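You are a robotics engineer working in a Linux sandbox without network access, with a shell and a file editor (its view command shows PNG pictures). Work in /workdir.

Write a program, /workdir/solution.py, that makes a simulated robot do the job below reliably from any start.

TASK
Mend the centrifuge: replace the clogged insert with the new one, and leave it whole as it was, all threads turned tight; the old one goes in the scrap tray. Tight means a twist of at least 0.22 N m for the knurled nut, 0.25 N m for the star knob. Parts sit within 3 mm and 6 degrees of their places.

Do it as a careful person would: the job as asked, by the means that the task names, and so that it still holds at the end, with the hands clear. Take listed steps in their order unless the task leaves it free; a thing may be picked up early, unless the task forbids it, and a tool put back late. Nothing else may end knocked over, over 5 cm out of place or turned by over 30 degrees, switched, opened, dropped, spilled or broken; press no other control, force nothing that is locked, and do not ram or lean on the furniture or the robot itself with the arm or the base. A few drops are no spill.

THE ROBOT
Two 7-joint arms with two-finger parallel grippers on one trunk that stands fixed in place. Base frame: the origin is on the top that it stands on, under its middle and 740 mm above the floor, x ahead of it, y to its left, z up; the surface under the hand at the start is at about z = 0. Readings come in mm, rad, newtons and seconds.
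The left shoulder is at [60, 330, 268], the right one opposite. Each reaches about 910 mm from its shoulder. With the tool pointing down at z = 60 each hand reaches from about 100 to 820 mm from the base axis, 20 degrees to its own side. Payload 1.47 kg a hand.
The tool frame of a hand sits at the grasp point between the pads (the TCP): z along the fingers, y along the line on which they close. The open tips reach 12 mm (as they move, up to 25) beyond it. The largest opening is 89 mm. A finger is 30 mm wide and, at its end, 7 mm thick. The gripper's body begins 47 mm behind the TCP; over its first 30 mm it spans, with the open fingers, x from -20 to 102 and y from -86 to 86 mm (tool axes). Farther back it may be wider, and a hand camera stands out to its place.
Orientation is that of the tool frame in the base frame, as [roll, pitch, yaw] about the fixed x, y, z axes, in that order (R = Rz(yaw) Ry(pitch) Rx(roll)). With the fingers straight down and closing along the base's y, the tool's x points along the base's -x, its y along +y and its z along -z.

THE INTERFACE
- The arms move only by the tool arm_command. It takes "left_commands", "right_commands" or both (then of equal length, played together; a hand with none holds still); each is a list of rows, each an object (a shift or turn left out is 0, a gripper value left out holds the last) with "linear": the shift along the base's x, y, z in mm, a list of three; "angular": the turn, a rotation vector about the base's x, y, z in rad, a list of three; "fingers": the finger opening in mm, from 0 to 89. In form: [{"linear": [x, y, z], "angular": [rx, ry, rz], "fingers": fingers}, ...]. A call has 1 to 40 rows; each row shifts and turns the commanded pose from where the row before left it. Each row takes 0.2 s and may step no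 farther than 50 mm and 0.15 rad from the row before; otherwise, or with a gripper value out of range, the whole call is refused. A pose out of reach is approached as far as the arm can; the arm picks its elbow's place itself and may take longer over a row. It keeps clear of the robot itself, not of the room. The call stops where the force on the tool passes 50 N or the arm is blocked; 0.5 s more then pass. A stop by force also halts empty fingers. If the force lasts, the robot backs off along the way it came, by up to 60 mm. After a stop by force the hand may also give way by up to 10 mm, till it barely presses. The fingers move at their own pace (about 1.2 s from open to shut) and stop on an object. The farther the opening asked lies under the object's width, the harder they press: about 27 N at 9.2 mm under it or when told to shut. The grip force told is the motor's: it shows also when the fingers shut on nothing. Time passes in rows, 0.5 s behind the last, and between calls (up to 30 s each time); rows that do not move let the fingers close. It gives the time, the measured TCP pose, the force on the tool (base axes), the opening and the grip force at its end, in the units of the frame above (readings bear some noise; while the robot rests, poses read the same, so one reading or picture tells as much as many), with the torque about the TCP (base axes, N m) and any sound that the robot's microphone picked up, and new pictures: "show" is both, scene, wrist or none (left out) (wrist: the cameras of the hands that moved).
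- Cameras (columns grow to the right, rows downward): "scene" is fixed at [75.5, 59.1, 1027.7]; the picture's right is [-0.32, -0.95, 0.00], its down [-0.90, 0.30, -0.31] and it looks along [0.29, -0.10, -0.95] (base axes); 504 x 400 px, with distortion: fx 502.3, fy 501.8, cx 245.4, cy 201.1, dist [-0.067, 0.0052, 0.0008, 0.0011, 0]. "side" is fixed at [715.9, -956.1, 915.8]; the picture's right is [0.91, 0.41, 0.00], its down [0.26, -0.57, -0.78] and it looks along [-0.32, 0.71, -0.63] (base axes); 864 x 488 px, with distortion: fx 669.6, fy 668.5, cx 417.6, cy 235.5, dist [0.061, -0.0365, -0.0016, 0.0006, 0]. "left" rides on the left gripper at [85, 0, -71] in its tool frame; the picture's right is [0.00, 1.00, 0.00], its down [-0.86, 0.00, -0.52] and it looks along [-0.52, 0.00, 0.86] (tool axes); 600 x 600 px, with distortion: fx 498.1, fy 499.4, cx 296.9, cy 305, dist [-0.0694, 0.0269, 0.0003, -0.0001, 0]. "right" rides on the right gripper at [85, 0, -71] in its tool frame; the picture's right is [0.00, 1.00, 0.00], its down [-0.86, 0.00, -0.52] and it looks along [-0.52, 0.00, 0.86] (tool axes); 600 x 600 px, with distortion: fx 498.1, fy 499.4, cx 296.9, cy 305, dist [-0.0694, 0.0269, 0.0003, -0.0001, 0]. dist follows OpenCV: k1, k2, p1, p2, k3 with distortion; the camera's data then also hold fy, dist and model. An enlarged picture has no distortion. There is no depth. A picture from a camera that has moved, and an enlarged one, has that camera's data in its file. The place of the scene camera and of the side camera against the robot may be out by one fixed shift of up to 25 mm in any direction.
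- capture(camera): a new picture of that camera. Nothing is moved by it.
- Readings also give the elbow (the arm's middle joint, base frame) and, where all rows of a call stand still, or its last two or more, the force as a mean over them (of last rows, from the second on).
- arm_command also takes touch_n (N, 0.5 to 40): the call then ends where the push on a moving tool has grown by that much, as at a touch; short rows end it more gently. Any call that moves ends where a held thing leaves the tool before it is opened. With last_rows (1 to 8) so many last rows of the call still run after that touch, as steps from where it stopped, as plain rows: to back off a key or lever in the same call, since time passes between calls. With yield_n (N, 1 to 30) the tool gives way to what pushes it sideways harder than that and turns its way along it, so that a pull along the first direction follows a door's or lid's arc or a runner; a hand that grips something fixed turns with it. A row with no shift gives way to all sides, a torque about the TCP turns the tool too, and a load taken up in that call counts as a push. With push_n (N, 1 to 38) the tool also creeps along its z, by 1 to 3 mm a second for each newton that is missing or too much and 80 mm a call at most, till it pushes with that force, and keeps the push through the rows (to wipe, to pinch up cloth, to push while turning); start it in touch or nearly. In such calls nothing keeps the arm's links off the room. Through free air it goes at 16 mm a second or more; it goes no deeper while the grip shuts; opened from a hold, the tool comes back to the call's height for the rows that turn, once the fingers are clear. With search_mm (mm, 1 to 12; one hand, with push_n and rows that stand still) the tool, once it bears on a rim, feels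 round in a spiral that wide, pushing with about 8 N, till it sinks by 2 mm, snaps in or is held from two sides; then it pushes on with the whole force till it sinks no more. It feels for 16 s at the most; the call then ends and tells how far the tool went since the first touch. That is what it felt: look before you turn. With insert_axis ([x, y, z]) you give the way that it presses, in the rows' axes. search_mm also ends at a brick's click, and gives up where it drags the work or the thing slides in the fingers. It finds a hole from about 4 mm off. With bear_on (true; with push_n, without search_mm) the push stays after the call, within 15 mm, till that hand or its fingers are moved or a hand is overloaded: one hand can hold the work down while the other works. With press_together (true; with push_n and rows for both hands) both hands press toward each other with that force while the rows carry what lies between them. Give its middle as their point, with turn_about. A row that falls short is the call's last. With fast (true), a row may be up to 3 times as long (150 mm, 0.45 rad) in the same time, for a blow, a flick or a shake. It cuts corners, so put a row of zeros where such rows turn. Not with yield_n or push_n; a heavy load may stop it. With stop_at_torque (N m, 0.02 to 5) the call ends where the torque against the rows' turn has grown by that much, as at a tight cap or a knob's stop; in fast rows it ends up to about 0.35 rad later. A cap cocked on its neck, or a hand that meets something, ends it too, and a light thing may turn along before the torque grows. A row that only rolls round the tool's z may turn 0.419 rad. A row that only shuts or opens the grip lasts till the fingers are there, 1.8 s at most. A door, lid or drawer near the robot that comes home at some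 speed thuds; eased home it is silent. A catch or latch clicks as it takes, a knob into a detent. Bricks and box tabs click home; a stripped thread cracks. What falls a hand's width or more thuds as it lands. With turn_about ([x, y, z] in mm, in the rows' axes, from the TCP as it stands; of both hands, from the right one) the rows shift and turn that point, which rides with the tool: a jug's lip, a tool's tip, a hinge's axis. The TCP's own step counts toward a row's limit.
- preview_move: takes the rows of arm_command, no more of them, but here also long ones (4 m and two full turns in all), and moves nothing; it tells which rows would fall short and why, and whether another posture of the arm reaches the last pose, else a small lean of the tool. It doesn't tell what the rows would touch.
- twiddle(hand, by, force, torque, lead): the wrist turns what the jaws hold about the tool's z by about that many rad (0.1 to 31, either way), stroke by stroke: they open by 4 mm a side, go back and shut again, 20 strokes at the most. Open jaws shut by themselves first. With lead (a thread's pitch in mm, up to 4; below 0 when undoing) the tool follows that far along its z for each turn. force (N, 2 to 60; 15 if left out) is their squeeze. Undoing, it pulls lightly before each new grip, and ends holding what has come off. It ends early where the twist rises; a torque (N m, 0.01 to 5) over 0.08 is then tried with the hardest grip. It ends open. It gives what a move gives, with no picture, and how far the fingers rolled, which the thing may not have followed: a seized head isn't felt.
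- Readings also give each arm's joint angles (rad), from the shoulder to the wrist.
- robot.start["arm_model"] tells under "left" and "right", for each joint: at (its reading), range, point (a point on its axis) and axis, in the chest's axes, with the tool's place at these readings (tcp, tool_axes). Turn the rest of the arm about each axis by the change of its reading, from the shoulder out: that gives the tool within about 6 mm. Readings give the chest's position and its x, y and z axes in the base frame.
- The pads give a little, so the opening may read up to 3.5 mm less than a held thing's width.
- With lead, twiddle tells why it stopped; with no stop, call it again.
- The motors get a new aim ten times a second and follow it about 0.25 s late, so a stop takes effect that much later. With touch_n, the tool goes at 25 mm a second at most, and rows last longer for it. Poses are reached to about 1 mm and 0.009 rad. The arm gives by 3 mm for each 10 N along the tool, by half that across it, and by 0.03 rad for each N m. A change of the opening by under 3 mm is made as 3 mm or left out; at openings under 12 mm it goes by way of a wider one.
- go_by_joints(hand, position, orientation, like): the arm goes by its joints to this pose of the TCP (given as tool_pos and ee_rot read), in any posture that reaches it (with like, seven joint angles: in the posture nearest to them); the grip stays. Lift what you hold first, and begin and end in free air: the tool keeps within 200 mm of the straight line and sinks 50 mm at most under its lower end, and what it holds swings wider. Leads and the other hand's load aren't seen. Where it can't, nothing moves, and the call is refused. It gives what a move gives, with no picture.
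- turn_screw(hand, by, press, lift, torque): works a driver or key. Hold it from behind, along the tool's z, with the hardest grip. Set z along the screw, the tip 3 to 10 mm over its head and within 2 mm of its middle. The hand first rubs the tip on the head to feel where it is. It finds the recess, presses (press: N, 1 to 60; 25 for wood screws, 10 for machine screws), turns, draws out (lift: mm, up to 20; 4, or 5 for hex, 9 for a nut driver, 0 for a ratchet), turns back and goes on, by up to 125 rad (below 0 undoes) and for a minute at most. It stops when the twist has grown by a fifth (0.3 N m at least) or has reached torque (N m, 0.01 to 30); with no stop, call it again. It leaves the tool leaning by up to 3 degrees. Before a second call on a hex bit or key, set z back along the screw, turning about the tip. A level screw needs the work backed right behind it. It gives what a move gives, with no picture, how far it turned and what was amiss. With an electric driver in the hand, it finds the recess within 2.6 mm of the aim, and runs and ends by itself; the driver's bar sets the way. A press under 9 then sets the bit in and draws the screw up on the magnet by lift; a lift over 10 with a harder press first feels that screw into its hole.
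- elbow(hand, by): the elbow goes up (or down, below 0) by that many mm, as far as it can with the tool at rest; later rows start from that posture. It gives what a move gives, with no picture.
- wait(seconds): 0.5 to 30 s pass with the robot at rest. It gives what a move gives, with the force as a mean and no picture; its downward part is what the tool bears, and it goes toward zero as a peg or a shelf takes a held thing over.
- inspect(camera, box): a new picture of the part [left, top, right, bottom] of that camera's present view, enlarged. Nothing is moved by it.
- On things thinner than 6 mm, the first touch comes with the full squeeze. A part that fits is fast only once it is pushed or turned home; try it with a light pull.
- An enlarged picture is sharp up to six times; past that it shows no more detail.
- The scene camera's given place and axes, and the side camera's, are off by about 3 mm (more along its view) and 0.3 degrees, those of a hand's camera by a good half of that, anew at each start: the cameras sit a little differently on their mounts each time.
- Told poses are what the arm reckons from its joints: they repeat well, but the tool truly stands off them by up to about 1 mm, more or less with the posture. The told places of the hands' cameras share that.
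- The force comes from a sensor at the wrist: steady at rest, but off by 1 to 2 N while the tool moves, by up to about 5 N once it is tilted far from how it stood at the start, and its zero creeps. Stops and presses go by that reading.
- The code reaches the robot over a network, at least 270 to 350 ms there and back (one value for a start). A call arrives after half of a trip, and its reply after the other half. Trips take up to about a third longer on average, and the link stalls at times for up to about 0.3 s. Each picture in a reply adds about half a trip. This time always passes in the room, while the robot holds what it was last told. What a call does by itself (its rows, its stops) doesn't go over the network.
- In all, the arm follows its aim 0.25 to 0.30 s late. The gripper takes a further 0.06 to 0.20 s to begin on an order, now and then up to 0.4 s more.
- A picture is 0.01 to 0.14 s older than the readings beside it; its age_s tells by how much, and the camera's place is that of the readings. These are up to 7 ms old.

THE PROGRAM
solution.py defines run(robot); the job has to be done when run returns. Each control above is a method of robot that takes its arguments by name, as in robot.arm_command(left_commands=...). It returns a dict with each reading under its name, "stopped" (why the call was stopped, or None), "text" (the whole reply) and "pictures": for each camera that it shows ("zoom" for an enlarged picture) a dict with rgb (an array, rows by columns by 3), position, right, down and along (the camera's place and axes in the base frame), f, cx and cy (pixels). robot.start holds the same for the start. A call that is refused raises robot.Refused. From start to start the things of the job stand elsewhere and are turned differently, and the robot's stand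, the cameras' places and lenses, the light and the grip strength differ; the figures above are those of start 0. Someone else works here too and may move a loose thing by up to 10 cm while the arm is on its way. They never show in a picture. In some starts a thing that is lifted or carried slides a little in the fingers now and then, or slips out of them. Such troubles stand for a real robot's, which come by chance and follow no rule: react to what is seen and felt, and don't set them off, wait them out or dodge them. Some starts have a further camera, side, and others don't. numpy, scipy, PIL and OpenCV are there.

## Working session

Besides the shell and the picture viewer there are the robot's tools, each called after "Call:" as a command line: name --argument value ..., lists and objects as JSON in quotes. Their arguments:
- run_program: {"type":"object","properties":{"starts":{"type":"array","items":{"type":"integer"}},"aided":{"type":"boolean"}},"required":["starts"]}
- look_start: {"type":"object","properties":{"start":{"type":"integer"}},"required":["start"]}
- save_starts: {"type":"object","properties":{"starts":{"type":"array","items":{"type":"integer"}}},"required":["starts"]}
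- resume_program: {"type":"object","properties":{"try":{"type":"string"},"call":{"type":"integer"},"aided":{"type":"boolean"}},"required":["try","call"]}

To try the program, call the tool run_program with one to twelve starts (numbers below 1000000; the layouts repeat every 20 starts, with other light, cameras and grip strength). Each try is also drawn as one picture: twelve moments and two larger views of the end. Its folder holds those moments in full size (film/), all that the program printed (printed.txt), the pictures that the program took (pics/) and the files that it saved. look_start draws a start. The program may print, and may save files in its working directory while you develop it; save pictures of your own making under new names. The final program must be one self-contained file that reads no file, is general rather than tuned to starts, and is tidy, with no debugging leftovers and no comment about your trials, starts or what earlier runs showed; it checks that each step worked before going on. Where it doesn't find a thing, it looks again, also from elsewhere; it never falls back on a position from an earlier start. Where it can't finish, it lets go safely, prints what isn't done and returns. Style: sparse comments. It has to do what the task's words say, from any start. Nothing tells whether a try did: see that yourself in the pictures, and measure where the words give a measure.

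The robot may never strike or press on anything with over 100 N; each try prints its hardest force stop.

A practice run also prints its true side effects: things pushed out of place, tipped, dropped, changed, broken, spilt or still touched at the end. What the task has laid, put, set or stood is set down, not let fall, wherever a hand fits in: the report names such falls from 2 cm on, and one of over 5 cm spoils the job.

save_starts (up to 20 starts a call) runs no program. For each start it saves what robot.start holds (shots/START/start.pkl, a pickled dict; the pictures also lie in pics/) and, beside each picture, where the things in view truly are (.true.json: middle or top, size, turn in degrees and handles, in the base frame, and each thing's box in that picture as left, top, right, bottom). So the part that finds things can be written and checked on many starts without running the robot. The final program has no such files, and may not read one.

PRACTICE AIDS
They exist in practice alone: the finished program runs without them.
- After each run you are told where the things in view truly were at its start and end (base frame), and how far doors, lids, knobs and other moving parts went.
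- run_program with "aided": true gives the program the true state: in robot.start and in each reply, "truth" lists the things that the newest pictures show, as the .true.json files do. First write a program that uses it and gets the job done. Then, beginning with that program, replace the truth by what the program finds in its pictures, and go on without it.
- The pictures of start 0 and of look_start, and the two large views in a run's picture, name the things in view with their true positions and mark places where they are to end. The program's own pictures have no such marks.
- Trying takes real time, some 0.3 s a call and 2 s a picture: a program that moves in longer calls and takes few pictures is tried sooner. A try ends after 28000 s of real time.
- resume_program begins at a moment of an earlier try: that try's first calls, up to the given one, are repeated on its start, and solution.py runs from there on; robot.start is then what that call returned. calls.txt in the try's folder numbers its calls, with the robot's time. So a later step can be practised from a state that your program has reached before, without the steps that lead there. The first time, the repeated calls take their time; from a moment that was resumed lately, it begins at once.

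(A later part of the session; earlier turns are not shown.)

View /workdir/pics/a.png

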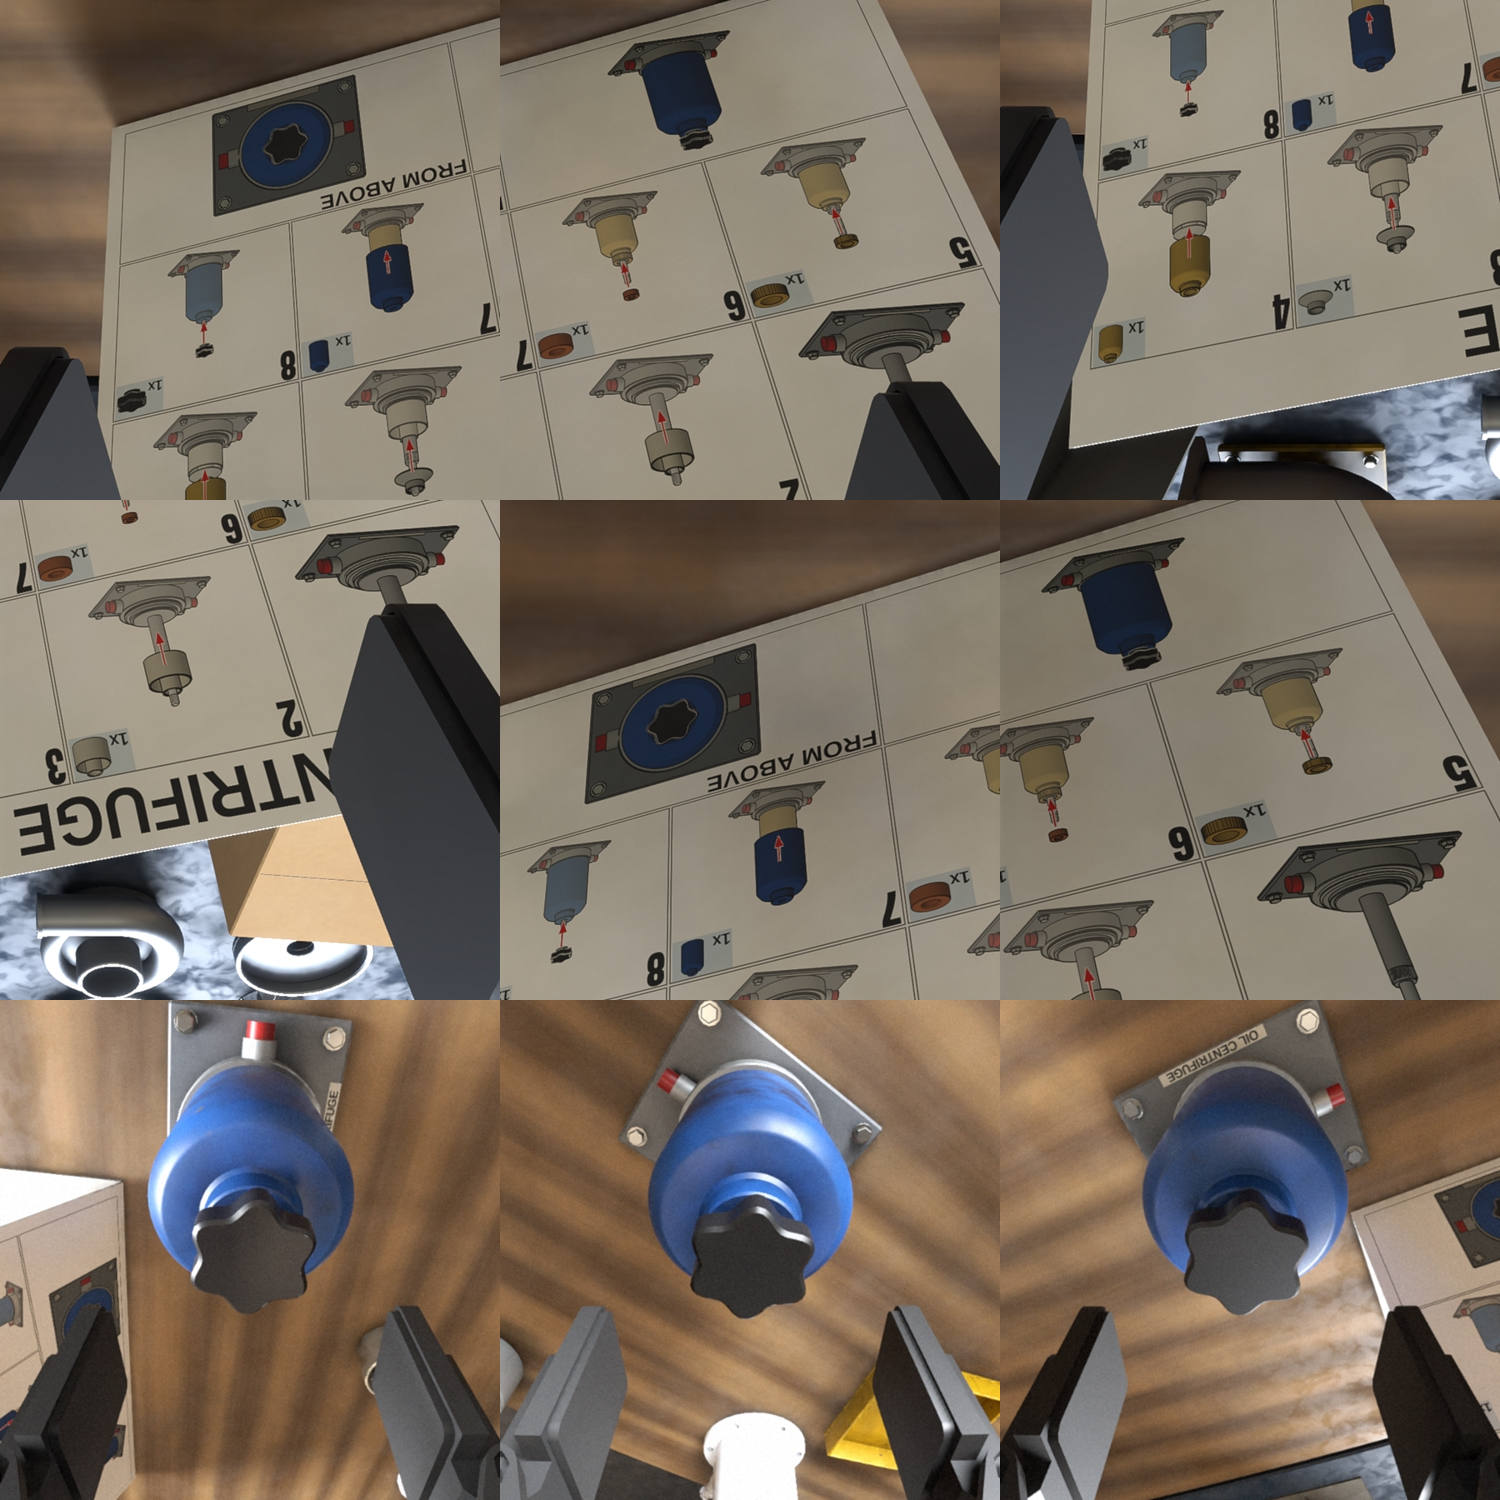

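```bash
cd /workdir; cat src/a_vision.py
```

```text
"""Strips the oil centrifuge, swaps its clogged insert for the new one and builds it up again."""
import copy
from contextlib import suppress
from dataclasses import dataclass, replace
from itertools import product

import cv2
import numpy as np
from scipy.ndimage import maximum_filter1d
from scipy.spatial.transform import Rotation

UP = np.array([0.0, 0.0, 1.0])
SPINDLE_TIP, NUT_SEAT, COVER_SEAT, KNOB_SEAT, PITCH, TRAY_FLOOR = 185.0, 122.0, 28.0, 169.0, 1.5, 4.0


def unit(v):
    return v / np.maximum(np.linalg.norm(v, axis=-1, keepdims=True), 1e-9)


def at(xy, z):
    return np.array([xy[0], xy[1], z], float)


def gap(a, b):
    return float(np.hypot(a[0] - b[0], a[1] - b[1]))


def spin(degrees):
    return Rotation.from_euler("z", degrees, degrees=True).as_matrix()


def finger_reach(opening):
    """How far the fingertips stand beyond the TCP."""
    return np.sqrt(55.0 ** 2 - (35.465 - (89 - opening) / 2) ** 2) - 30.04


# ---------------------------------------------------------------- shapes

class Lathe:
    """A turned part, given by its section: (radius, height) corners, anticlockwise."""
    turns = (0,)

    def __init__(self, corners, chamfer=0.5):
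        corners = np.array(corners, float)
        section, self.creases = [], []
        for last, here, following in zip(np.roll(corners, 1, axis=0), corners, np.roll(corners, -1, axis=0)):
            a, b = unit(here - last), unit(following - here)
            if a[0] * b[1] - a[1] * b[0] > 0 and a @ b < 0.5 and here[0] > 1:
                self.creases.append(len(section))
                section += [here - chamfer * a, here + chamfer * b]
            else:
                section.append(here)
        self.section = np.array(section)
        self.sides = np.roll(self.section, -1, axis=0) - self.section
        self.normals = unit(self.sides[:, ::-1] * [1, -1])
        self.radius, self.height = corners.max(axis=0)
        self.mouth = min((r, z) for r, z in corners if r > 1)[1]  # the height at which its bore begins
        grid = np.zeros((int(self.height * 4) + 12, int(self.radius * 4) + 12), np.uint8)
        cv2.fillPoly(grid, [np.int32(np.round(self.section * 4)) + [0, 4]], 1)
        self.grid = cv2.erode(grid, np.ones((4, 4), np.uint8))

    def extent(self, pose):
        """The heights of its lowest and its highest point."""
        middles = pose.foot[2] + self.section[:, 1] * pose.axes[2, 2]
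        rims = self.section[:, 0] * np.sin(np.radians(pose.lean))
        return (middles - rims).min(), (middles + rims).max()

    def hides(self, points, eye):
        steps = np.arange(1.0, 2 * self.radius + self.height, 1.0)[:, None]
        way = points[:, None] + steps * unit(eye - points)[:, None]
        row = np.clip(way[..., 2] * 4 + 5, 0, self.grid.shape[0] - 1).astype(int)
        col = np.clip(np.hypot(way[..., 0], way[..., 1]) * 4 + 1, 0, self.grid.shape[1] - 1).astype(int)
        return self.grid[row, col].any(axis=1)

    def edges(self, eye, step):
        """Point, tangent and weight, a row for each, along the outline and the creases seen from eye."""
        far, bearing = max(np.hypot(eye[0], eye[1]), 1e-6), np.arctan2(eye[1], eye[0])
        rows = []

        def ring(r, z, normals, keep, weight):
            a = np.linspace(0, 2 * np.pi, int(2 * np.pi * r / step) + 6, endpoint=False)
            a = a[keep(*[n[0] * (far * np.cos(a) - r) + n[1] * (eye[2] - z) > 0 for n in normals])] + bearing
            one = np.ones(len(a))
            rows.append(np.c_[r * np.cos(a), r * np.sin(a), z * one, -np.sin(a), np.cos(a), 0 * one, weight * one])

        for i, (r, z) in enumerate(self.section):
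            before, after, side = self.normals[i - 1], self.normals[i], self.sides[i]
            if before[0] * after[1] - before[1] * after[0] > 0 and r > 1:
                ring(r, z, (before, after), np.not_equal, 1.0)
            if 0.5 <= before @ after < 0.6 and i not in self.creases and i - 1 not in self.creases:
                ring(r, z, (before, after), np.logical_and, 0.4)
            if i in self.creases:
                ring(*(self.section[i] + side / 2), (before, self.normals[(i + 1) % len(self.normals)]),
                     np.logical_and, 0.4)
            level = (after[0] * r + after[1] * (z - eye[2])) / (after[0] * far) if after[0] > 0.05 else 2
            for a in (bearing + np.arccos(level), bearing - np.arccos(level)) if abs(level) < 1 else ():
                plane = np.array([[np.cos(a), np.sin(a), 0], UP])
                start, run = [r, z] @ plane, side @ plane
                count = int(np.linalg.norm(np.cross(run, unit(eye - start))) / step + 0.5)
                share = (np.arange(count)[:, None] + 0.5) / max(count, 1)
                rows.append(np.c_[start + share * run, np.tile(unit(run), (count, 1)), np.ones(count)])
        rows = np.vstack(rows)
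        return rows[~self.hides(rows[:, :3], eye)]


class Star(Lathe):
    """The knob: six chamfered lobes on a hub."""
    turns = range(-30, 30, 10)

    def __init__(self):
        super().__init__([(6.5, 0), (12.5, 0), (12.5, 9), (22, 9), (22, 22), (0, 22), (0, 16), (6.5, 16)])
        self.radius = 24.5
        self.profile = [(-1.0, 9.1), (0, 10.1), (0, 20.3), (-1.7, 21.9)]

    @staticmethod
    def lobes(angle):
        return 22.1 + 2.4 * np.cos(6 * angle)

    def hides(self, points, eye):
        x, y, z = np.moveaxis(points[:, None] + np.arange(2.0, 50)[:, None] * unit(eye - points)[:, None], -1, 0)
        limit = np.where(z > 9.6, self.lobes(np.arctan2(y, x)), 12.5) - 0.8
        return ((np.hypot(x, y) < limit) & (z > 0.5) & (z < 21.2) & ((np.hypot(x, y) > 7) | (z > 16.5))).any(axis=1)

    def edges(self, eye, step):
        a = np.linspace(0, 2 * np.pi, 6 * int(28 / step + 1), endpoint=False)
        rim = self.lobes(a)[:, None] * np.c_[np.cos(a), np.sin(a), 0 * a]
        along = unit(np.roll(rim, -1, axis=0) - np.roll(rim, 1, axis=0))
        out = np.cross(along, UP)
        rings = [rim + inset * out + z * UP for inset, z in self.profile]
        faces = [-UP, out - UP, out, out + UP, UP]

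        def facing(k, ring):
            return (faces[k] * (eye - ring)).sum(axis=1) > 0

        rows = super().edges(eye, step)
        rows = [rows[np.hypot(rows[:, 0], rows[:, 1]) < 15]]
        for k, ring in enumerate(rings):
            rows.append(np.c_[ring, along, np.ones(len(a))][facing(k, ring) != facing(k + 1, ring)])
        for k in (0, 2):
            ring = (rings[k] + rings[k + 1]) / 2
            rows.append(np.c_[ring, along, np.full(len(a), 0.15)][facing(k, ring) & facing(k + 2, ring)])
        front = facing(2, rings[1])
        crests = rim[(front != np.roll(front, 1)) & (np.hypot(*rim[:, :2].T) > 22)]
        rows += [np.c_[crests + z * UP, np.tile([0, 0, 1, 1], (len(crests), 1))]
                 for z in np.arange(10.5, 20.5, step / np.hypot(*unit(eye)[:2]).clip(0.1))]
        rows = np.vstack(rows)
        return rows[~self.hides(rows[:, :3], eye)]


class Box:
    def __init__(self, length, width, height, wall):
        self.half, self.height, self.wall = np.array([length, width]) / 2, height, wall
        self.radius = np.hypot(*self.half)
        self.turns = range(0, 90 if length == width else 180, 5)

    def edges(self, eye, step):
        rows = []
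        for k in range(4):
            turn, out, half = spin(90 * k), self.half[k % 2], self.half[1 - k % 2]
            s = np.arange(-half + step, half - step / 2, 2 * step)
            one = np.ones(len(s))
            for x, z in ((out, 0 if eye @ turn[:, 0] > out else self.height), (out - self.wall, self.height)):
                rows.append(np.c_[np.c_[x * one, s, z * one] @ turn.T, one[:, None] * turn[:, 1], one])
        return np.vstack(rows)


KNOB = Star()
COVER = Lathe([(46, 0), (48, 0), (48, 111.5), (47.2, 114.3), (44.8, 118), (40.5, 122), (23, 124), (21, 126),
               (21, 141), (6.5, 141), (6.5, 120), (38, 117), (46, 105)])
COLLAR = Lathe([(7, 0), (14.5, 0), (14.5, 12.2), (7, 12.2)])
NUT = Lathe([(11.1, 0), (18.7, 0), (18.7, 13), (11.1, 13)])
BOWL = Lathe([(34.5, 0), (36.5, 0), (36.5, 62.3), (35.5, 65.3), (32.5, 69.8), (28, 73), (20, 75), (18, 77),
              (18, 84), (11.3, 84), (11.3, 70), (28, 69), (34, 60)])
CONE = Lathe([(28, 0), (30, 0), (30, 1.6), (15, 11.6), (15, 22), (12.2, 22), (12.2, 11)], 0.3)
INSERT = Lathe([(11.5, 0), (32, 0), (32, 40.2), (30, 40.2), (30, 3), (14.45, 3), (14.45, 54), (11.5, 54)])
BASE = Lathe([(0, 0), (50, 0), (50, 28), (13, 45), (6, SPINDLE_TIP), (0, SPINDLE_TIP)])
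TRAY, PLATE = Box(150, 150, 30, 2), Box(158, 122, 6, 0)


# ---------------------------------------------------------------- pictures

@dataclass
class Pose:
    foot: np.ndarray
    axes: np.ndarray
    support: float = 0.0

    @property
    def lean(self):
        return float(np.degrees(np.arccos(np.clip(self.axes[2, 2], -1, 1))))

    @property
    def yaw(self):
        return float(np.degrees(np.arctan2(self.axes[1, 0], self.axes[0, 0])))

    def place(self, points):
        return self.foot + points @ self.axes.T

    def own(self, points):
        return (points - self.foot) @ self.axes


def upright(foot, yaw=0.0):
    return Pose(np.array(foot, float), spin(yaw))


class View:
    """A picture of a hand camera. mount is the camera's shift from its told place, in tool axes."""
    BINS = 12

    def __init__(self, picture, tcp, tool, opening, mount):
        self.rgb = np.asarray(picture["rgb"])
        self.size = np.array(self.rgb.shape[1::-1])
        u, _, v = np.linalg.svd(np.array([picture[k] for k in ("right", "down", "along")], float))
        self.axes = u @ v
        self.told = np.array(picture["position"], float)
        self.focal = np.array([picture["f"], picture.get("fy", picture["f"])], float)
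        self.centre = np.array([picture["cx"], picture["cy"]], float)
        self.dist = np.array(picture.get("dist", np.zeros(5)), float)
        self.tcp, self.tool, self.opening, self.mount = tcp, tool, opening, mount
        self.smooth = cv2.GaussianBlur(np.sqrt(self.rgb.astype(np.float32) / 255), (0, 0), 0.8)
        self.covered = self.finger_mask()
        logs = np.log(cv2.GaussianBlur(self.rgb.astype(np.float32), (0, 0), 1.5) + 8)
        self.warmth, self.green = logs[..., 0] - logs[..., 2], logs[..., 1] - (logs[..., 0] + logs[..., 2]) / 2
        self.oriented = []

    @property
    def eye(self):
        return self.told + self.tool @ self.mount

    def project(self, points):
        local = (points - self.eye) @ self.axes.T
        depth = np.maximum(local[..., 2], 1e-3)
        x, y = np.clip(local[..., 0] / depth, -1.5, 1.5), np.clip(local[..., 1] / depth, -1.5, 1.5)
        k1, k2, p1, p2, _ = self.dist
        r2 = x * x + y * y
        scale = 1 + r2 * (k1 + k2 * r2)
        bent = np.stack([x * scale + 2 * p1 * x * y + p2 * (r2 + 2 * x * x),
                         y * scale + 2 * p2 * x * y + p1 * (r2 + 2 * y * y)], axis=-1)
        return bent * self.focal + self.centre

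    def on_level(self, pixels, z):
        matrix = np.array([[self.focal[0], 0, self.centre[0]], [0, self.focal[1], self.centre[1]], [0, 0, 1]])
        flat = cv2.undistortPoints(np.array(pixels, float).reshape(-1, 1, 2), matrix, self.dist).reshape(-1, 2)
        rays = np.c_[flat, np.ones(len(flat))] @ self.axes
        return self.eye + rays * ((z - self.eye[2]) / np.minimum(rays[:, 2:], -0.05))

    def outline_mask(self, points, grow=0):
        mask = np.zeros(self.rgb.shape[:2], np.uint8)
        hull = cv2.convexHull(np.int32(np.round(self.project(points))))
        cv2.fillConvexPoly(mask, hull, 1)
        if grow:
            cv2.polylines(mask, [hull], True, 1, 2 * grow)
        return mask > 0

    def without(self, shape, pose):
        """The same view with a thing in the foreground blanked out."""
        other = copy.copy(self)
        other.covered = self.covered | self.outline_mask(self.edges_of(shape, pose, 6)[0], 4)
        return other

    def finger_mask(self):
        mask = np.zeros(self.rgb.shape[:2], bool)
        inner, tip = self.opening / 2, finger_reach(self.opening)
        for width, end in ((7, tip), (13, tip - 12), (40, tip - 42)):
            for side in (1, -1):
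                corners = np.array([(x, side * y, z) for x in (-15, 15) for y in (inner, inner + width)
                                    for z in (end, -45)])
                mask |= self.outline_mask(self.tcp + corners @ self.tool.T, 2)
        return mask

    def lookup(self, points, border=3):
        """Pixel rows and columns of points, and which of them are in sight."""
        pixels = self.project(points)
        inside = ((pixels > border) & (pixels < self.size - 1 - border)).all(axis=-1)
        col, row = np.moveaxis(np.clip(pixels + 0.5, 0, self.size - 1).astype(np.int32), -1, 0)
        return row, col, inside & ~self.covered[row, col]

    def change_since(self, earlier):
        """The pixels that differ from an earlier view from about the same place; shadows count for less."""
        grid = np.dstack(np.meshgrid(*map(np.arange, self.size)))
        same = np.float32(earlier.project(self.on_level(grid, 0))).reshape(grid.shape)
        ratio = np.log((self.smooth + 0.05) / (cv2.remap(earlier.smooth, same, None, cv2.INTER_LINEAR) + 0.05))
        ratio = cv2.GaussianBlur(ratio - np.median(ratio, axis=(0, 1)), (0, 0), 1.5)
        shared = ((same > 2) & (same < self.size - 3)).all(axis=2) & ~self.covered & ~earlier.covered
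        return shared & (np.ptp(ratio, axis=2) + 0.3 * np.abs(ratio.mean(axis=2)) > 0.1)

    def blobs(self, mask, shape):
        """The places on the table where a mask has a patch of about a shape's size."""
        size = max(shape.radius, shape.height / 2) * self.focal[0] / self.eye[2]
        inner, outer = [cv2.GaussianBlur(np.float32(mask), (0, 0), k * size) for k in (0.5, 1.3)]
        score = inner - outer
        peaks = np.argwhere((score == cv2.dilate(score, np.ones((int(size), int(size))))) & (score > 0.18))
        return [self.on_level(peak[::-1], 0.8 * shape.radius)[0] for peak in sorted(peaks, key=lambda p: -score[tuple(p)])]

    def edge_maps(self):
        """Edge strength, 0 to 1, for each direction of the edge's normal."""
        if not self.oriented:
            gx, gy = [cv2.Sobel(self.smooth, cv2.CV_32F, *d, scale=1 / 8) for d in ((1, 0), (0, 1))]
            xx, xy, yy = [cv2.GaussianBlur((a * b).mean(axis=2), (0, 0), 1.0) for a, b in ((gx, gx), (gx, gy), (gy, gy))]
            maps = []
            for a in np.arange(self.BINS) * np.pi / self.BINS:
                c, s = np.cos(a), np.sin(a)
                across = np.sqrt(np.maximum(xx * c * c + 2 * xy * c * s + yy * s * s, 0))
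                along = np.sqrt(np.maximum(xx * s * s - 2 * xy * c * s + yy * c * c, 0))
                strength = np.maximum(across - 1.5 * along, 0) ** 2
                maps.append(np.float32(strength / (strength + 0.006 ** 2)))
            self.oriented.append(np.array(maps))
        return self.oriented[0]

    def bins(self, normals):
        return np.int32(np.round(np.arctan2(normals[:, 1], normals[:, 0]) * self.BINS / np.pi)) % self.BINS

    def edges_of(self, shape, pose, spacing):
        """A shape's edge points, about spacing pixels apart, their normals in the picture and weights."""
        eye = pose.own(self.eye)
        step = spacing * np.linalg.norm(eye - shape.height / 2 * UP) / self.focal[0]
        rows = shape.edges(eye, max(step, 0.7))
        if pose.lean > 20:  # rings seen edge on would count many times over
            rows = rows[np.unique(self.project(pose.place(rows[:, :3])) // spacing @ [1, 4096], return_index=True)[1]]
        points = pose.place(rows[:, :3])
        run = unit(self.project(points + 0.1 * rows[:, 3:6] @ pose.axes.T) - self.project(points))
        return points, run[:, ::-1] * [1, -1], rows[:, 6]

    def nearest_edges(self, pixels, normals, span):
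        """Distance along each normal to the best edge within span pixels, and that edge's strength."""
        offsets = np.arange(-span - 1, span + 1.01, 0.5)
        line = pixels[:, None] + offsets[:, None] * normals[:, None]
        tangents = (normals[:, ::-1] * [1, -1])[:, None]
        profile = sum(cv2.remap(self.smooth, np.float32(line + t * tangents), None, cv2.INTER_CUBIC,
                                borderMode=cv2.BORDER_REPLICATE) for t in (-2, -1, 0, 1, 2)) / 5
        slope = np.sqrt(((profile[:, 2:] - profile[:, :-2]) ** 2).mean(axis=2))
        left, middle, right = slope[:, :-2], slope[:, 1:-1], slope[:, 2:]
        offsets = offsets[2:-2]
        peaks = np.sqrt(middle) * ((middle >= left) & (middle >= right)) * np.exp(-(offsets / span) ** 2)
        best = np.arange(len(pixels)), peaks.argmax(axis=1)
        bend = np.minimum(left[best] - 2 * middle[best] + right[best], -1e-9)
        strength = (middle[best] * (peaks[best] > 0)) ** 2
        fine = np.clip(0.25 * (left[best] - right[best]) / bend, -0.25, 0.25)
        return offsets[best[1]] + fine, strength / (strength + 0.006 ** 2)


def edge_marks(view, shape, pose):
    """How well each of a shape's edge points in sight shows, 0 to 1, their directions, and their share of all."""
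    points, normals, _ = view.edges_of(shape, pose, 4)
    row, col, seen = view.lookup(points, 5)
    slack = min(0.4 * view.focal[0] / np.linalg.norm(points.mean(axis=0) - view.eye), 3)
    row, col, normals = row[seen], col[seen], normals[seen]
    marks = [view.edge_maps()[view.bins(normals), row + dy, col + dx]
             for dx, dy in (np.int32(np.round(k * slack * normals)).T for k in (-1, 0, 1))]
    return np.max(marks, axis=0), view.bins(normals), float(seen.mean())


def support(view, shape, pose):
    """How well a shape's edges show in the picture, 0 to 1, and the share of them that is in sight."""
    marks, _, share = edge_marks(view, shape, pose)
    return (float(marks.mean()), share) if len(marks) >= 8 else (0.0, 0.0)


def weakest(marks, bins):
    """The mean mark of the edge direction that shows least; a mere pair of lines fails by it."""
    groups = (bins - np.arange(View.BINS)[:, None]) % View.BINS < View.BINS // 3
    return np.min([marks[..., group].mean(axis=-1) for group in groups if group.sum() > 3] or [0.0], axis=0)


def sweep(view, shape, pose, reach, count=1, plane=np.eye(3)[:2]):
    """The best places for a shape that is shifted in a plane by up to reach; the best comes first."""
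    maps = view.edge_maps()
    pixel = np.linalg.norm(pose.place(shape.height / 2 * UP) - view.eye) / view.focal[0]
    step, tile = 2.0 * pixel, min(reach, 50 * pixel) + 1e-3
    s = np.arange(-tile, tile, step)
    shifts = np.array([(x, y) for x in s for y in s]) @ plane
    rings = np.ceil(reach / tile / 2 - 0.5)
    tiles = 2 * tile * np.arange(-rings, rings + 1)
    found = []
    for corner in np.array([(x, y) for x in tiles for y in tiles]) @ plane:
        base = replace(pose, foot=pose.foot + corner)
        astray = np.abs(view.project(base.place(shape.height / 2 * UP)) - view.centre).max()
        if np.linalg.norm(corner) > reach + tile or astray > 0.6 * view.size[0]:
            continue
        points, normals, _ = view.edges_of(shape, base, max(4.0, shape.radius / pixel / 6))
        row, col, seen = view.lookup(points + shifts[:, None])
        marks = np.where(seen, maps[view.bins(normals), row, col], 0.15)
        score = marks.mean(axis=1)
        if pose.lean > 60:
            score = (score + weakest(marks, view.bins(normals))) / 2
        score[np.linalg.norm(shifts + corner, axis=1) > reach + step] = 0
        for _ in range(min(count, 3)):
            i = score.argmax()
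            found.append(Pose(base.foot + shifts[i], pose.axes, float(score[i])))
            score[np.linalg.norm(shifts - shifts[i], axis=1) < 5 * step] = 0
    return sorted(found, key=lambda f: -f.support)[:count]


def residuals(view, shape, pose, span):
    """Edge misses in pixels, their weights, and their change with a shift and a turn of the shape."""
    points, normals, weights = view.edges_of(shape, pose, 4)
    seen = view.lookup(points)[2]
    points, normals, weights = points[seen], normals[seen], weights[seen]
    if not len(points):
        return np.zeros(0), np.zeros(0), np.zeros((0, 6))
    pixels = view.project(points)
    miss, strength = view.nearest_edges(pixels, normals, span)
    shift = np.stack([((view.project(points + 0.1 * e) - pixels) * normals).sum(axis=1) / 0.1 for e in np.eye(3)], 1)
    turn = np.cross(points - pose.place(shape.height / 2 * UP), shift)
    return miss, weights * strength / (1 + (miss / (0.4 * span)) ** 2), np.c_[shift, turn]


def solve(miss, weight, change, damping):
    return np.linalg.solve(change.T @ (change * weight[:, None]) + np.diag(damping), change.T @ (weight * miss))


def refine(views, shape, pose, free="xy", spans=(8, 6, 4, 4, 3, 3, 3)):
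    """Fits a shape to the edges in the views. free: shifts x, y, z and turns a, b, c about those axes."""
    columns = ["xyzabc".index(k) for k in free]
    for span in spans:
        miss, weight, change = map(np.concatenate, zip(*[residuals(v, shape, pose, span) for v in views]))
        move = np.zeros(6)
        move[columns] = solve(miss, weight, change[:, columns], np.array([1, 1, 1, 400, 400, 400])[columns])
        middle = pose.place(shape.height / 2 * UP) + move[:3]
        axes = Rotation.from_rotvec(move[3:]).as_matrix() @ pose.axes
        pose = Pose(middle - axes[:, 2] * shape.height / 2, axes)
    marks = np.array([support(v, shape, pose) for v in views])
    share = marks[:, 1].sum()
    return replace(pose, support=float(marks.prod(axis=1).sum() / max(share, 0.6)))


def calibrate(views, knob):
    """Finds the camera's mount, the centrifuge's axis and the knob's angle from views all round it."""
    mount, foot, yaw = views[0].mount, knob.foot.copy(), knob.yaw
    for span in (12, 8, 6, 4, 4, 3, 3, 3):
        fits = []
        for view in views:
            knob = upright(foot, yaw)
            for shown, shape, pose in ((view, KNOB, knob), (view.without(KNOB, knob), COVER, upright(at(foot, COVER_SEAT)))):
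                miss, weight, change = residuals(shown, shape, pose, span)
                fits.append((miss, weight, np.c_[-change[:, :3] @ view.tool, change[:, :2], change[:, 5]]))
        move = solve(*map(np.concatenate, zip(*fits)), [2, 2, 2, 1, 1, 400])
        mount += move[:3]
        foot[:2] += move[3:5]
        yaw += np.degrees(move[5])
    return refine(views, KNOB, upright(foot, yaw), "c", (3,))


def match(views, shape, pose, reach, free="xy", plane=np.eye(3)[:2], count=3):
    """The best fit of a shape within reach of a pose; the first view leads."""
    guesses = [guess for turn in shape.turns
               for guess in sweep(views[0], shape, replace(pose, axes=pose.axes @ spin(turn)), reach, count, plane)]
    guesses = sorted(guesses, key=lambda guess: -guess.support)[:count]
    free += "c" if len(shape.turns) > 1 else ""
    return max([refine(views, shape, guess, free) for guess in guesses] or [replace(pose, support=0.0)],
               key=lambda fit: fit.support)


def leanings(shape, lean):
    return [Rotation.from_euler("zyz", [turn, lean, toward], degrees=True).as_matrix()
            for toward, turn in product(range(0, 360, 15) if lean % 180 else [0], shape.turns[::2])]


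def match_any(views, shape, poses, reach):
    """Free fits from those of the poses that do best within reach."""
    guesses = sorted([guess for pose in poses for guess in sweep(views[0], shape, pose, reach)], key=lambda g: -g.support)
    return [refine(views, shape, guess, "xyzabc", (10, 8, 8, 6, 6, 4, 4, 3, 3, 3)) for guess in guesses[:3]]


def match_fallen(views, shape, spot, reach):
    """The best fit of a part that has come to rest near a spot on the floor, whichever way up."""
    fits = []
    for lean in (0, 30, 90) if shape in (NUT, COLLAR) else (0, 30, 90, 130, 180):
        poses = [Pose(spot - at(axes[:, 2] * shape.height / 2, shape.extent(Pose(np.zeros(3), axes))[0]), axes)
                 for axes in leanings(shape, lean)]
        for fit in match_any(views, shape, poses, reach):
            sunk = spot[2] - shape.extent(fit)[0]
            if sunk > 2:
                fit = refine(views, shape, replace(fit, foot=fit.foot + sunk * UP))
            marks, bins, _ = zip(*[edge_marks(view, shape, fit) for view in views])
            adrift = max(abs(shape.extent(fit)[0] - spot[2]) - 3, 0)
            fit.support = (fit.support + weakest(np.concatenate(marks), np.concatenate(bins))) / 2 - min(0.025 * adrift, 0.25)
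            hub = shape is KNOB and fit.lean > 165  # its outline alone would pass for an upright knob's
            fits.append((fit.support + 0.02 * (fit.lean < 10) + 0.1 * hub, fit))
    return max(fits or [(0, upright(spot))], key=lambda entry: entry[0])[1]


def match_hanging(views, shape, hook, leans):
    """Fits of a part that has caught askew on a point, at or beside the mouth of its bore."""
    catches = [np.array([-aside, 0, shape.mouth]) for aside in np.arange(0, 0.8 * shape.radius, 11)]
    poses = [[Pose(hook - axes @ catch, axes) for axes in leanings(shape, lean) for catch in catches] for lean in leans]
    return [fit for group in poses for fit in match_any(views, shape, group, 9)
            if fit.lean > 3 and np.hypot(*fit.own(hook)[:2]) < shape.radius - 3]


def match_held(view, shape, pose, grip):
    """The fit of a held part, which may have slid along the pads or swung about the height grip."""
    plane, pivot = view.tool.T[[0, 2]], pose.place(grip * UP)
    fits = [refine([view], shape, pose, "xyz"), match([view], shape, pose, 16, "xyz", plane, 4)]
    for swing in range(-72, 73, 12) if max(fit.support for fit in fits) < 0.8 else ():
        turn = Rotation.from_rotvec(np.radians(swing) * view.tool[:, 1]).as_matrix()
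        fit = match([view], shape, Pose(pivot + turn @ (pose.foot - pivot), turn @ pose.axes), 8, "xyzab", plane, 1)
        if fit.axes[:, 2] @ pose.axes[:, 2] < np.cos(np.radians(6)):
            fits.append(replace(fit, support=fit.support - 0.1))
    return max(fits, key=lambda fit: fit.support - 0.01 * np.linalg.norm(fit.place(grip * UP) - pivot))
```

```bash
cd /workdir; cat src/c_table.py; sed -n 294,310p src/d_job.py
```

```text
# ---------------------------------------------------------------- the table

@dataclass(frozen=True)
class Grasp:
    """The shut fingers stand width apart and end low above the part's foot."""
    width: float
    low: float
    opening: float
    tilt: float = 0.0
    PAD = 19  # from the middle of a slanted pad down to its corner

    @property
    def height(self):
        lean = np.radians(self.tilt)
        return self.low + finger_reach(self.width) * np.cos(lean) + 15 * abs(np.sin(lean))

    def tcp(self, foot, azimuth):
        lean = np.radians(self.tilt)
        back = finger_reach(self.width) * np.sin(lean) - 15 * np.sign(lean) * (np.cos(lean) - 1 + abs(self.tilt) / 45)
        return foot + self.height * UP - back * heading(azimuth)

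    def room(self, foot, azimuth):
        """The underside of the open gripper."""
        return self.tcp(foot, azimuth) + underside(gripper_points(self.opening) @ orient(azimuth, self.tilt).T)


@dataclass(eq=False)
class Part:
    """waist is the width and height to take it by when it has tumbled; nip is the last turn, once it is tight."""
    name: str
    shape: Lathe
    seat: float
    grasp: Grasp
    waist: tuple
    torque: float = 0.0
    nip: float = 0.0
    pose: Pose = None
    trim: int = 0

    @property
    def middle(self):
        return self.pose.place(self.shape.height / 2 * UP)

    @property
    def tumbled(self):
        return self.pose.lean > 45

    def grasps(self):
        """Other ways to take hold, for a cramped place or a tumbled part."""
        if self.tumbled:
            width, level = self.waist
            return [Grasp(width, level - Grasp.PAD, min(width + 28, 89), tilt) for tilt in (45, -45, 25, -25, 0)]
        return [Grasp(self.grasp.width, self.grasp.low + rise, self.grasp.width + 18, tilt)
                for rise in (0, 5) for tilt in (0, 20, -20, 35, -35)]

    def foot(self, grasp):
        """Where it would have to stand upright to be taken in the same way as it must be now."""
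        if self.tumbled:
            waist = self.pose.place((grasp.low + grasp.PAD) * UP)
            return at(waist, max(waist[2] - grasp.PAD, max(self.shape.extent(self.pose)[0], 0) + 2.5) - grasp.low)
        neck = self.pose.place(grasp.low * UP)
        return at(neck, max(neck[2] - grasp.low, 0))


def make_parts():
    """The stack from the top down, then the new insert. The deep parts are held aslant, beside the spindle."""
    return [Part("star knob", KNOB, KNOB_SEAT, Grasp(42.4, 3.4, 72), (42.4, 20), torque=0.25, nip=13),
            Part("outer cover", COVER, COVER_SEAT, Grasp(42, 129.4, 68), (42, 147)),
            Part("thrust collar", COLLAR, 135, Grasp(29, 1.8, 55), (29, 15)),
            Part("knurled nut", NUT, NUT_SEAT, Grasp(37, 2.8, 60), (37, 18), torque=0.22, nip=60),
            Part("rotor cover", BOWL, 38, Grasp(36, 78.8, 60), (73, 45)),
            Part("separator cone", CONE, 85, Grasp(30, 12.4, 55, 45), (60, 1)),
            Part("clogged insert", INSERT, 40, Grasp(64, 11, 89, 45), (64, 25)),
            Part("new insert", INSERT, 40, Grasp(64, 11, 89, 45), (64, 25))]


class Relief:
    """Heights above the table on a grid, and how far things stay clear of them."""
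    CELL, CORNER, SIZE = 5.0, np.array([-250.0, -950.0]), (250, 380)
    XY = CORNER + CELL * np.stack(np.meshgrid(*map(np.arange, SIZE), indexing="ij"), axis=-1)

    def __init__(self, heights=None):
        self.heights = np.zeros(self.SIZE) if heights is None else heights.copy()
        self.levels = self.distances = None

    @classmethod
    def cells(cls, points):
        index = np.clip((points[..., :2] - cls.CORNER) / cls.CELL + 0.5, 0, np.array(cls.SIZE) - 1).astype(np.int32)
        return index[..., 0], index[..., 1]

    @classmethod
    def within(cls, centre, radius):
        return np.hypot(cls.XY[..., 0] - centre[0], cls.XY[..., 1] - centre[1]) <= radius

    def lift(self, where, height):
        self.heights[where] = np.maximum(self.heights[where], height)

    def clearance(self, points):
        """Level distance from a set of points to whatever stands as high as they do."""
        if self.levels is None:
            self.levels = np.unique(self.heights[self.heights > 0])
            self.distances = np.array([cv2.distanceTransform(np.uint8(self.heights < level), cv2.DIST_L2, 5)
                                       for level in self.levels] + [np.full(self.SIZE, 200, np.float32)]) * self.CELL
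        return self.distances[(np.searchsorted(self.levels, points[..., 2] - 2), *self.cells(points))].min(axis=-1)


def underside(points):
    """Keeps the lowest point of each small column."""
    points = points[np.argsort(points[:, 2])]
    return points[np.unique(np.round(points[:, :2] / 12), axis=0, return_index=True)[1]]


def turned(points, azimuths):
    c, s = heading(azimuths)[..., :1], heading(azimuths)[..., 1:2]
    return np.stack([c * points[:, 0] - s * points[:, 1], s * points[:, 0] + c * points[:, 1], 0 * c + points[:, 2]], -1)


class Table:
    """What is known of the things on the table."""
    TALL = 290.0
    POSTS = ((-10, 0, 42), (60, 330, 85), (60, -330, 85))  # x, y, radius: the mast and the arms' feet
    MAST_FOOT = ((0, 0, 62, 65), (50, 0, 46, 125))  # x, y, radius, height

    def __init__(self, parts):
        self.parts, self.axis, self.tray = parts, None, None
        self.fixed = np.zeros(Relief.SIZE)
        self.colour, self.shunned = None, []

    def bare(self, view):
        """The pixels that show the table's top."""
        warmth, green = view.warmth - self.colour[0], view.green - self.colour[1]
        return (warmth > -0.05 - 0.32 * abs(self.colour[0])) & (warmth < 0.35) & (np.abs(green) < 0.07)

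    def chart(self, views, plate):
        """Takes whatever hides the table's top, and is no known thing, for a tall obstacle."""
        self.colour = [np.median(np.concatenate([getattr(view, k)[~view.covered] for view in views]))
                       for k in ("warmth", "green")]
        floor = np.dstack([Relief.XY, np.zeros(Relief.SIZE)])
        seen, bare = np.zeros((2, *Relief.SIZE), bool)
        known = Relief.within(self.axis, PLATE.radius + 10) | Relief.within((20, 0), 130)
        for x, y, radius in self.POSTS:
            known |= Relief.within((x, y), radius)
        things = [(part.shape, part.pose) for part in self.parts if part.pose] + [(TRAY, self.tray)]
        for view in views:
            row, col, shown = view.lookup(floor)
            seen |= shown
            bare |= shown & self.bare(view)[row, col]
            for shape, pose in things:
                known |= shown & view.outline_mask(view.edges_of(shape, pose, 6)[0], 7)[row, col]
        strange = cv2.morphologyEx(np.uint8(seen & ~bare & ~known), cv2.MORPH_OPEN, np.ones((3, 3), np.uint8))
        _, labels, stats, _ = cv2.connectedComponentsWithStats(strange)
        boxes = np.isin(labels, np.flatnonzero((stats[:, 4] > 80) & (stats[:, 4] < 500)))
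        relief = Relief()
        relief.lift(~seen & ~known, 60)
        relief.lift(cv2.distanceTransform(np.uint8(~boxes), cv2.DIST_L2, 5) < 7, 100)  # their shaded sides look like wood
        relief.lift(cv2.morphologyEx(strange, cv2.MORPH_CLOSE, np.ones((9, 9), np.uint8)) > 0, self.TALL)
        u, v = np.moveaxis(np.abs(plate.own(floor)), -1, 0)[:2]
        slab, bolts, fittings = (u < 81) & (v < 63), np.hypot(u - 68, v - 50) < 9, (u < 75) & (v < 11)
        for where, height in ((slab, 6), (bolts, 11), (fittings, 23), (Relief.within(self.axis, 55), 28)):
            relief.lift(where, height)
        self.fixed = relief.heights

    def on_spindle(self, pose):
        return gap(pose.foot, self.axis) < 45 and pose.foot[2] > 20

    def stacked(self, pose):
        return gap(pose.foot, self.axis) < 8 and pose.foot[2] > 20 and pose.lean < 6

    def in_tray(self, pose):
        return np.abs(self.tray.own(pose.place(20 * UP))[:2]).max() < TRAY.half[0] - 20 and pose.foot[2] < 40

    def stands_free(self, part):
        """Tells whether a part surely stands on its foot on the table, and on nothing else."""
        pose = part.pose
        return (pose.lean < 8 and not self.in_tray(pose)
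                and self.relief([part]).clearance(at(pose.foot, 3)[None]) > part.shape.radius + 2)

    def blanked(self, view, skip):
        """The view without the known parts, so that they are not taken for another."""
        view = view.without(BASE, upright(self.axis))
        for part in self.parts:
            if part.pose and part not in skip:
                view = view.without(part.shape, part.pose)
        return view

    def relief(self, skip=(), stray=0.0, spindle=True, posts=True, trim=0):
        """stray widens the loose things, which someone may have moved; trim cuts cells off the vague obstacles."""
        relief = Relief(np.where(self.fixed < 60, self.fixed, cv2.erode(self.fixed, np.ones((2 * trim + 1,) * 2))))
        for x, y, radius, height in self.MAST_FOOT:
            relief.lift(Relief.within((x, y), radius), height)
        if spindle and self.axis is not None:
            relief.lift(Relief.within(self.axis, 39), 40)
            relief.lift(Relief.within(self.axis, 13), SPINDLE_TIP)
        for x, y, radius in self.POSTS:
            if posts:
                relief.lift(Relief.within((x, y), radius), 600)
        if self.tray:
            out = np.abs((Relief.XY - self.tray.foot[:2]) @ self.tray.axes[:2, :2]).max(axis=-1) - TRAY.half[0]
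            relief.lift((out < 2 + stray) & (out > -6 - stray), TRAY.height)
        for part in self.parts:
            if part.pose and part not in skip and (spindle or not self.on_spindle(part.pose)):
                pose, shape = part.pose, part.shape
                ends = pose.place(np.linspace(0, shape.height, 4)[:, None] * UP)
                top = shape.extent(pose)[1]
                for end in ends:
                    relief.lift(Relief.within(end, shape.radius + 2 + (0 if self.on_spindle(pose) else stray)), round(top))
        return relief

    @staticmethod
    def track(hand, goal, azimuth, tilt, turning, bulge):
        """Rows of x, y, azimuth and tilt that lead round the shoulder; the tool turns on the given part of the way."""
        far = [gap(p, hand.shoulder) for p in (hand.position, goal)]
        bearing = [hand.bearing(p) for p in (hand.position, goal)]
        roll = [hand.azimuth - bearing[0], azimuth - bearing[1]]
        s = np.linspace(0, 1, 400)
        turn = np.interp(s, turning, [0, 1])
        tilts = np.interp(turn, [0, 1], [hand.tilt, tilt])
        if abs(roll[1] - roll[0]) > 70 and (slanted(hand.tilt) or slanted(tilt)):
            tilts = np.interp(turn, [0, 0.3, 0.7, 1], [hand.tilt, 0, 0, tilt])
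            roll = np.interp(turn, [0.15 * slanted(hand.tilt), 1 - 0.15 * slanted(tilt)], roll)
        else:
            roll = np.interp(turn, [0, 1], roll)
        bearing, far = np.interp(s, [0, 1], bearing), np.interp(s, [0, 1], far)
        xy = (hand.shoulder + far[:, None] * heading(bearing))[:, :2]
        xy += np.outer(4 * s * (1 - s), bulge * unit(xy[-1] - xy[0])[::-1] * [1, -1])
        path = np.c_[xy, bearing + roll, tilts]
        effort = np.r_[0, np.cumsum(np.maximum(np.hypot(*np.diff(xy, axis=0).T).clip(1e-6) / 30,
                                               np.hypot(*np.diff(path[:, 2:], axis=0).T) / 7.5))]
        marks = np.linspace(0, effort[-1], int(effort[-1]) + 2)
        return np.stack([np.interp(marks, effort, column) for column in path.T], axis=1)

    def routes(self, hand, goal, azimuth, tilt, opening=None):
        """Lists of poses that lead over everything to goal: the one that keeps a load lowest, and the plain one."""
        start, points = hand.position, hand.points(opening)
        relief = self.relief([hand.load], stray=15 if hand.load else 100, posts=False)
        relief.heights[Relief.within(hand.shoulder, 130)] = 0
        heights = cv2.dilate(relief.heights, np.ones((5, 5), np.uint8))
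        ways = [((0, 1), 0)]
        if hand.load:
            ways = product(((0, 1), (0, 0.1), (0.2, 0.4), (0.4, 0.6), (0.6, 0.8), (0.9, 1)), (0, -60, 60))
        routes = []
        for turning, bulge in ways:
            path = self.track(hand, goal, azimuth, tilt, turning, bulge)
            swept = np.array([at(pose, 0) + points @ orient(*pose[2:]).T for pose in path])
            if any(y * hand.sign <= 0 and np.hypot(swept[1:, :, 0] - x, swept[1:, :, 1] - y).min() < radius - 10
                   for x, y, radius in self.POSTS):
                continue
            if slanted(hand.tilt) or slanted(tilt):
                for middle, radius in hand.forearm(path[:, :3] * [1, 1, 0], path[:, 2], path[:, 3:]):
                    disc = [r * heading(a) for r in (radius - 10, radius / 2) for a in range(0, 360, 20)]
                    swept = np.hstack([swept, middle[:, None] + disc + 10 * UP])
            need = maximum_filter1d((heights[Relief.cells(swept)] + 18 - swept[..., 2]).max(axis=1), 3 if hand.load else 5)
            need = np.maximum(need, min(start[2], goal[2]) if hand.load else np.linspace(start[2], goal[2], len(path)))
            need[[0, -1]] = np.maximum(need[[0, -1]], [start[2], goal[2]])
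            levels = np.minimum(np.maximum.accumulate(need), np.maximum.accumulate(need[::-1])[::-1])
            steep = np.abs(np.diff(np.r_[start[2], levels])) > 45
            poses = [(at(pose, z), *pose[2:]) for pose, z in zip(path, levels)]
            poses = [pose for pose, count in zip(poses, 1 + steep + np.r_[steep[1:], 0]) for _ in range(count)]
            routes.append((np.clip(levels - levels.min() - 20, 3, 80).sum() + (len(routes) > 0) * 40, poses))
        best = min(range(len(routes)), key=lambda k: routes[k][0], default=0)
        return [routes[k][1] for k in sorted({0, best}, reverse=True) if routes]

    def stances(self, hand, feet, grasp, relief, margin=8, facing=None):
        """For each foot: azimuths to work from, and a mark for each that is below zero where it won't do."""
        rolls = np.arange(-150, 151, 15.0)
        awkward = np.abs(np.abs(rolls) - 100) / 8 if abs(grasp.tilt) > 30 else np.abs(rolls) / 30
        azimuths = hand.neutral(feet)[:, None] + rolls
        if facing is not None:
            azimuths = nearest(facing, azimuths, 15)
        tcp = grasp.tcp(feet[:, None], azimuths)
        points = hand.points(grasp.opening) if grasp is hand.grasp else gripper_points(grasp.opening)
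        points = underside(points @ orient(0, grasp.tilt).T)
        clear = np.stack([relief.clearance(tcp[:, k, None] + turned(points, azimuths[:, k]))
                          for k in range(len(rolls))], axis=1)
        usable = hand.reaches(tcp, azimuths, grasp.tilt) & hand.reaches(tcp + 130 * UP, azimuths, grasp.tilt)
        if grasp.tilt:
            things = Relief(relief.heights * (relief.heights <= self.TALL))
            for middle, radius in hand.forearm(tcp, azimuths, grasp.tilt):
                usable &= things.clearance(middle[..., None, :]) > radius
        return azimuths, np.where(usable & (clear >= margin), 20 + np.minimum(clear, 40) - awkward, -1)

    def azimuths(self, hand, foot, grasp, relief, margin=8, facing=None):
        azimuths, marks = self.stances(hand, foot[None], grasp, relief, margin, facing)
        return [azimuths[0, k] for k in np.argsort(-marks[0]) if marks[0, k] > 0]

    def approaches(self, hand, part, grasp, margin=8):
        """Stances to take a loose part from. One that leans or lies is taken along its axis, from its top's side."""
        foot, relief, top = part.foot(grasp), self.relief([part], trim=part.trim), part.pose.axes[:, 2]
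        if 10 < part.pose.lean < 165:
            facing = np.degrees(np.arctan2(top[1], top[0])) + 180 * (grasp.tilt >= 0)
            azimuths = [azimuth for side in ((0,) if grasp.tilt else (0, 180))
                        for azimuth in self.azimuths(hand, foot, grasp, relief, margin, facing)
                        if abs(nearest(facing + side, azimuth) - azimuth) < 1]
        elif part.shape is KNOB:
            azimuths = [azimuth for azimuth in self.azimuths(hand, foot, grasp, relief, margin, part.pose.yaw)
                        if abs(nearest(part.pose.yaw, azimuth, 60) - azimuth) < 1]
        else:
            azimuths = self.azimuths(hand, foot, grasp, relief, margin)
        return [(grasp.tcp(foot, azimuth), azimuth) for azimuth in azimuths]

    def landings(self, hand, spot, relief):
        """Stances to put the held part down from. One that is laid on its side has to be taken again aslant."""
        grasp = hand.grasp
        azimuths, top = self.azimuths(hand, spot, grasp, relief), hand.load_at(grasp.tilt).axes[0, 2]
        if abs(top) > 0.78:
            again = self.azimuths(hand, spot, Grasp(grasp.width, 5, 89, -45 * np.sign(top)), relief)
            azimuths.sort(key=lambda azimuth: (again + [azimuth]).index(azimuth))
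        return [(grasp.tcp(spot, azimuth), azimuth) for azimuth in azimuths]

    def free_spots(self, part, uses, needed, relief, space):
        """Places to stand a part, best first, where each (hand, grasp) in uses can get at it."""
        feet = np.array([(x, y, 0.0) for x in np.arange(100, 700, 25) for y in np.arange(-750, 600, 25)])
        room = relief.clearance(feet[:, None]) - part.shape.radius
        good = room > space
        for points in needed:
            low = points[points[:, 2] < part.shape.height + 20]
            if len(low):
                good &= np.linalg.norm(feet[:, None, :2] - low[:, :2], axis=2).min(axis=1) > part.shape.radius + 25
        for foot in self.shunned:
            good &= np.linalg.norm(feet - foot, axis=1) > 60
        for hand, _ in uses:
            good &= np.abs(np.hypot(*(feet - hand.shoulder)[:, :2].T) - 440) < 190
        feet, room = feet[good], room[good]
        marks = np.minimum(room, 70) - 0.12 * np.hypot(*(feet - self.axis)[:, :2].T)
        marks += 0.25 * np.minimum(relief.clearance(feet[:, None] + 200 * UP), 160)
        start = self.axis + 100 * unit(feet - self.axis)
        way = np.moveaxis(np.linspace(start, feet, 12), 0, 1) + 12 * UP
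        marks += 0.5 * np.minimum(relief.clearance(way) - part.shape.radius, 0)
        for hand, grasp in uses:
            stances = self.stances(hand, feet, grasp, relief)[1]
            marks += np.where(stances.max(axis=1) > 0, stances.max(axis=1), -1e6) + 5 * np.minimum((stances > 0).sum(axis=1), 5)
            marks -= 0.25 * np.maximum(np.hypot(*(feet - hand.shoulder)[:, :2].T) - 500, 0)
        return [feet[k] for k in np.argsort(-marks) if marks[k] > -1e5]
                    self.search(other)

    # ---- planning

    def plan(self):
        """Keeps room free for the slanted grasps, before anything is put down."""
        hand, table, slant = self.hand, self.table, self.new.grasp
        stripped = table.relief(self.stack + [self.old])
        for key, foot, relief in ((None, self.old.pose.foot, table.relief(spindle=False)),
                                  (self.old, at(table.tray.foot, TRAY_FLOOR), stripped),
                                  (self.new, self.new.pose.foot, table.relief(self.parts))):
            self.rooms[key] = [slant.room(foot, a) for a in table.azimuths(hand, foot, slant, relief)[:2]]
        for part in [self.new] * (len(self.rooms[self.new]) < 2) + [self.cone]:
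            for spot in self.spots(part, [(hand, part.grasp)], stripped)[:1]:
                room = part.grasp.room(spot, table.azimuths(hand, spot, part.grasp, stripped)[0])
                self.rooms[part] = [np.vstack([room, spot + part.shape.radius * heading(np.arange(0, 360, 30))])]
```

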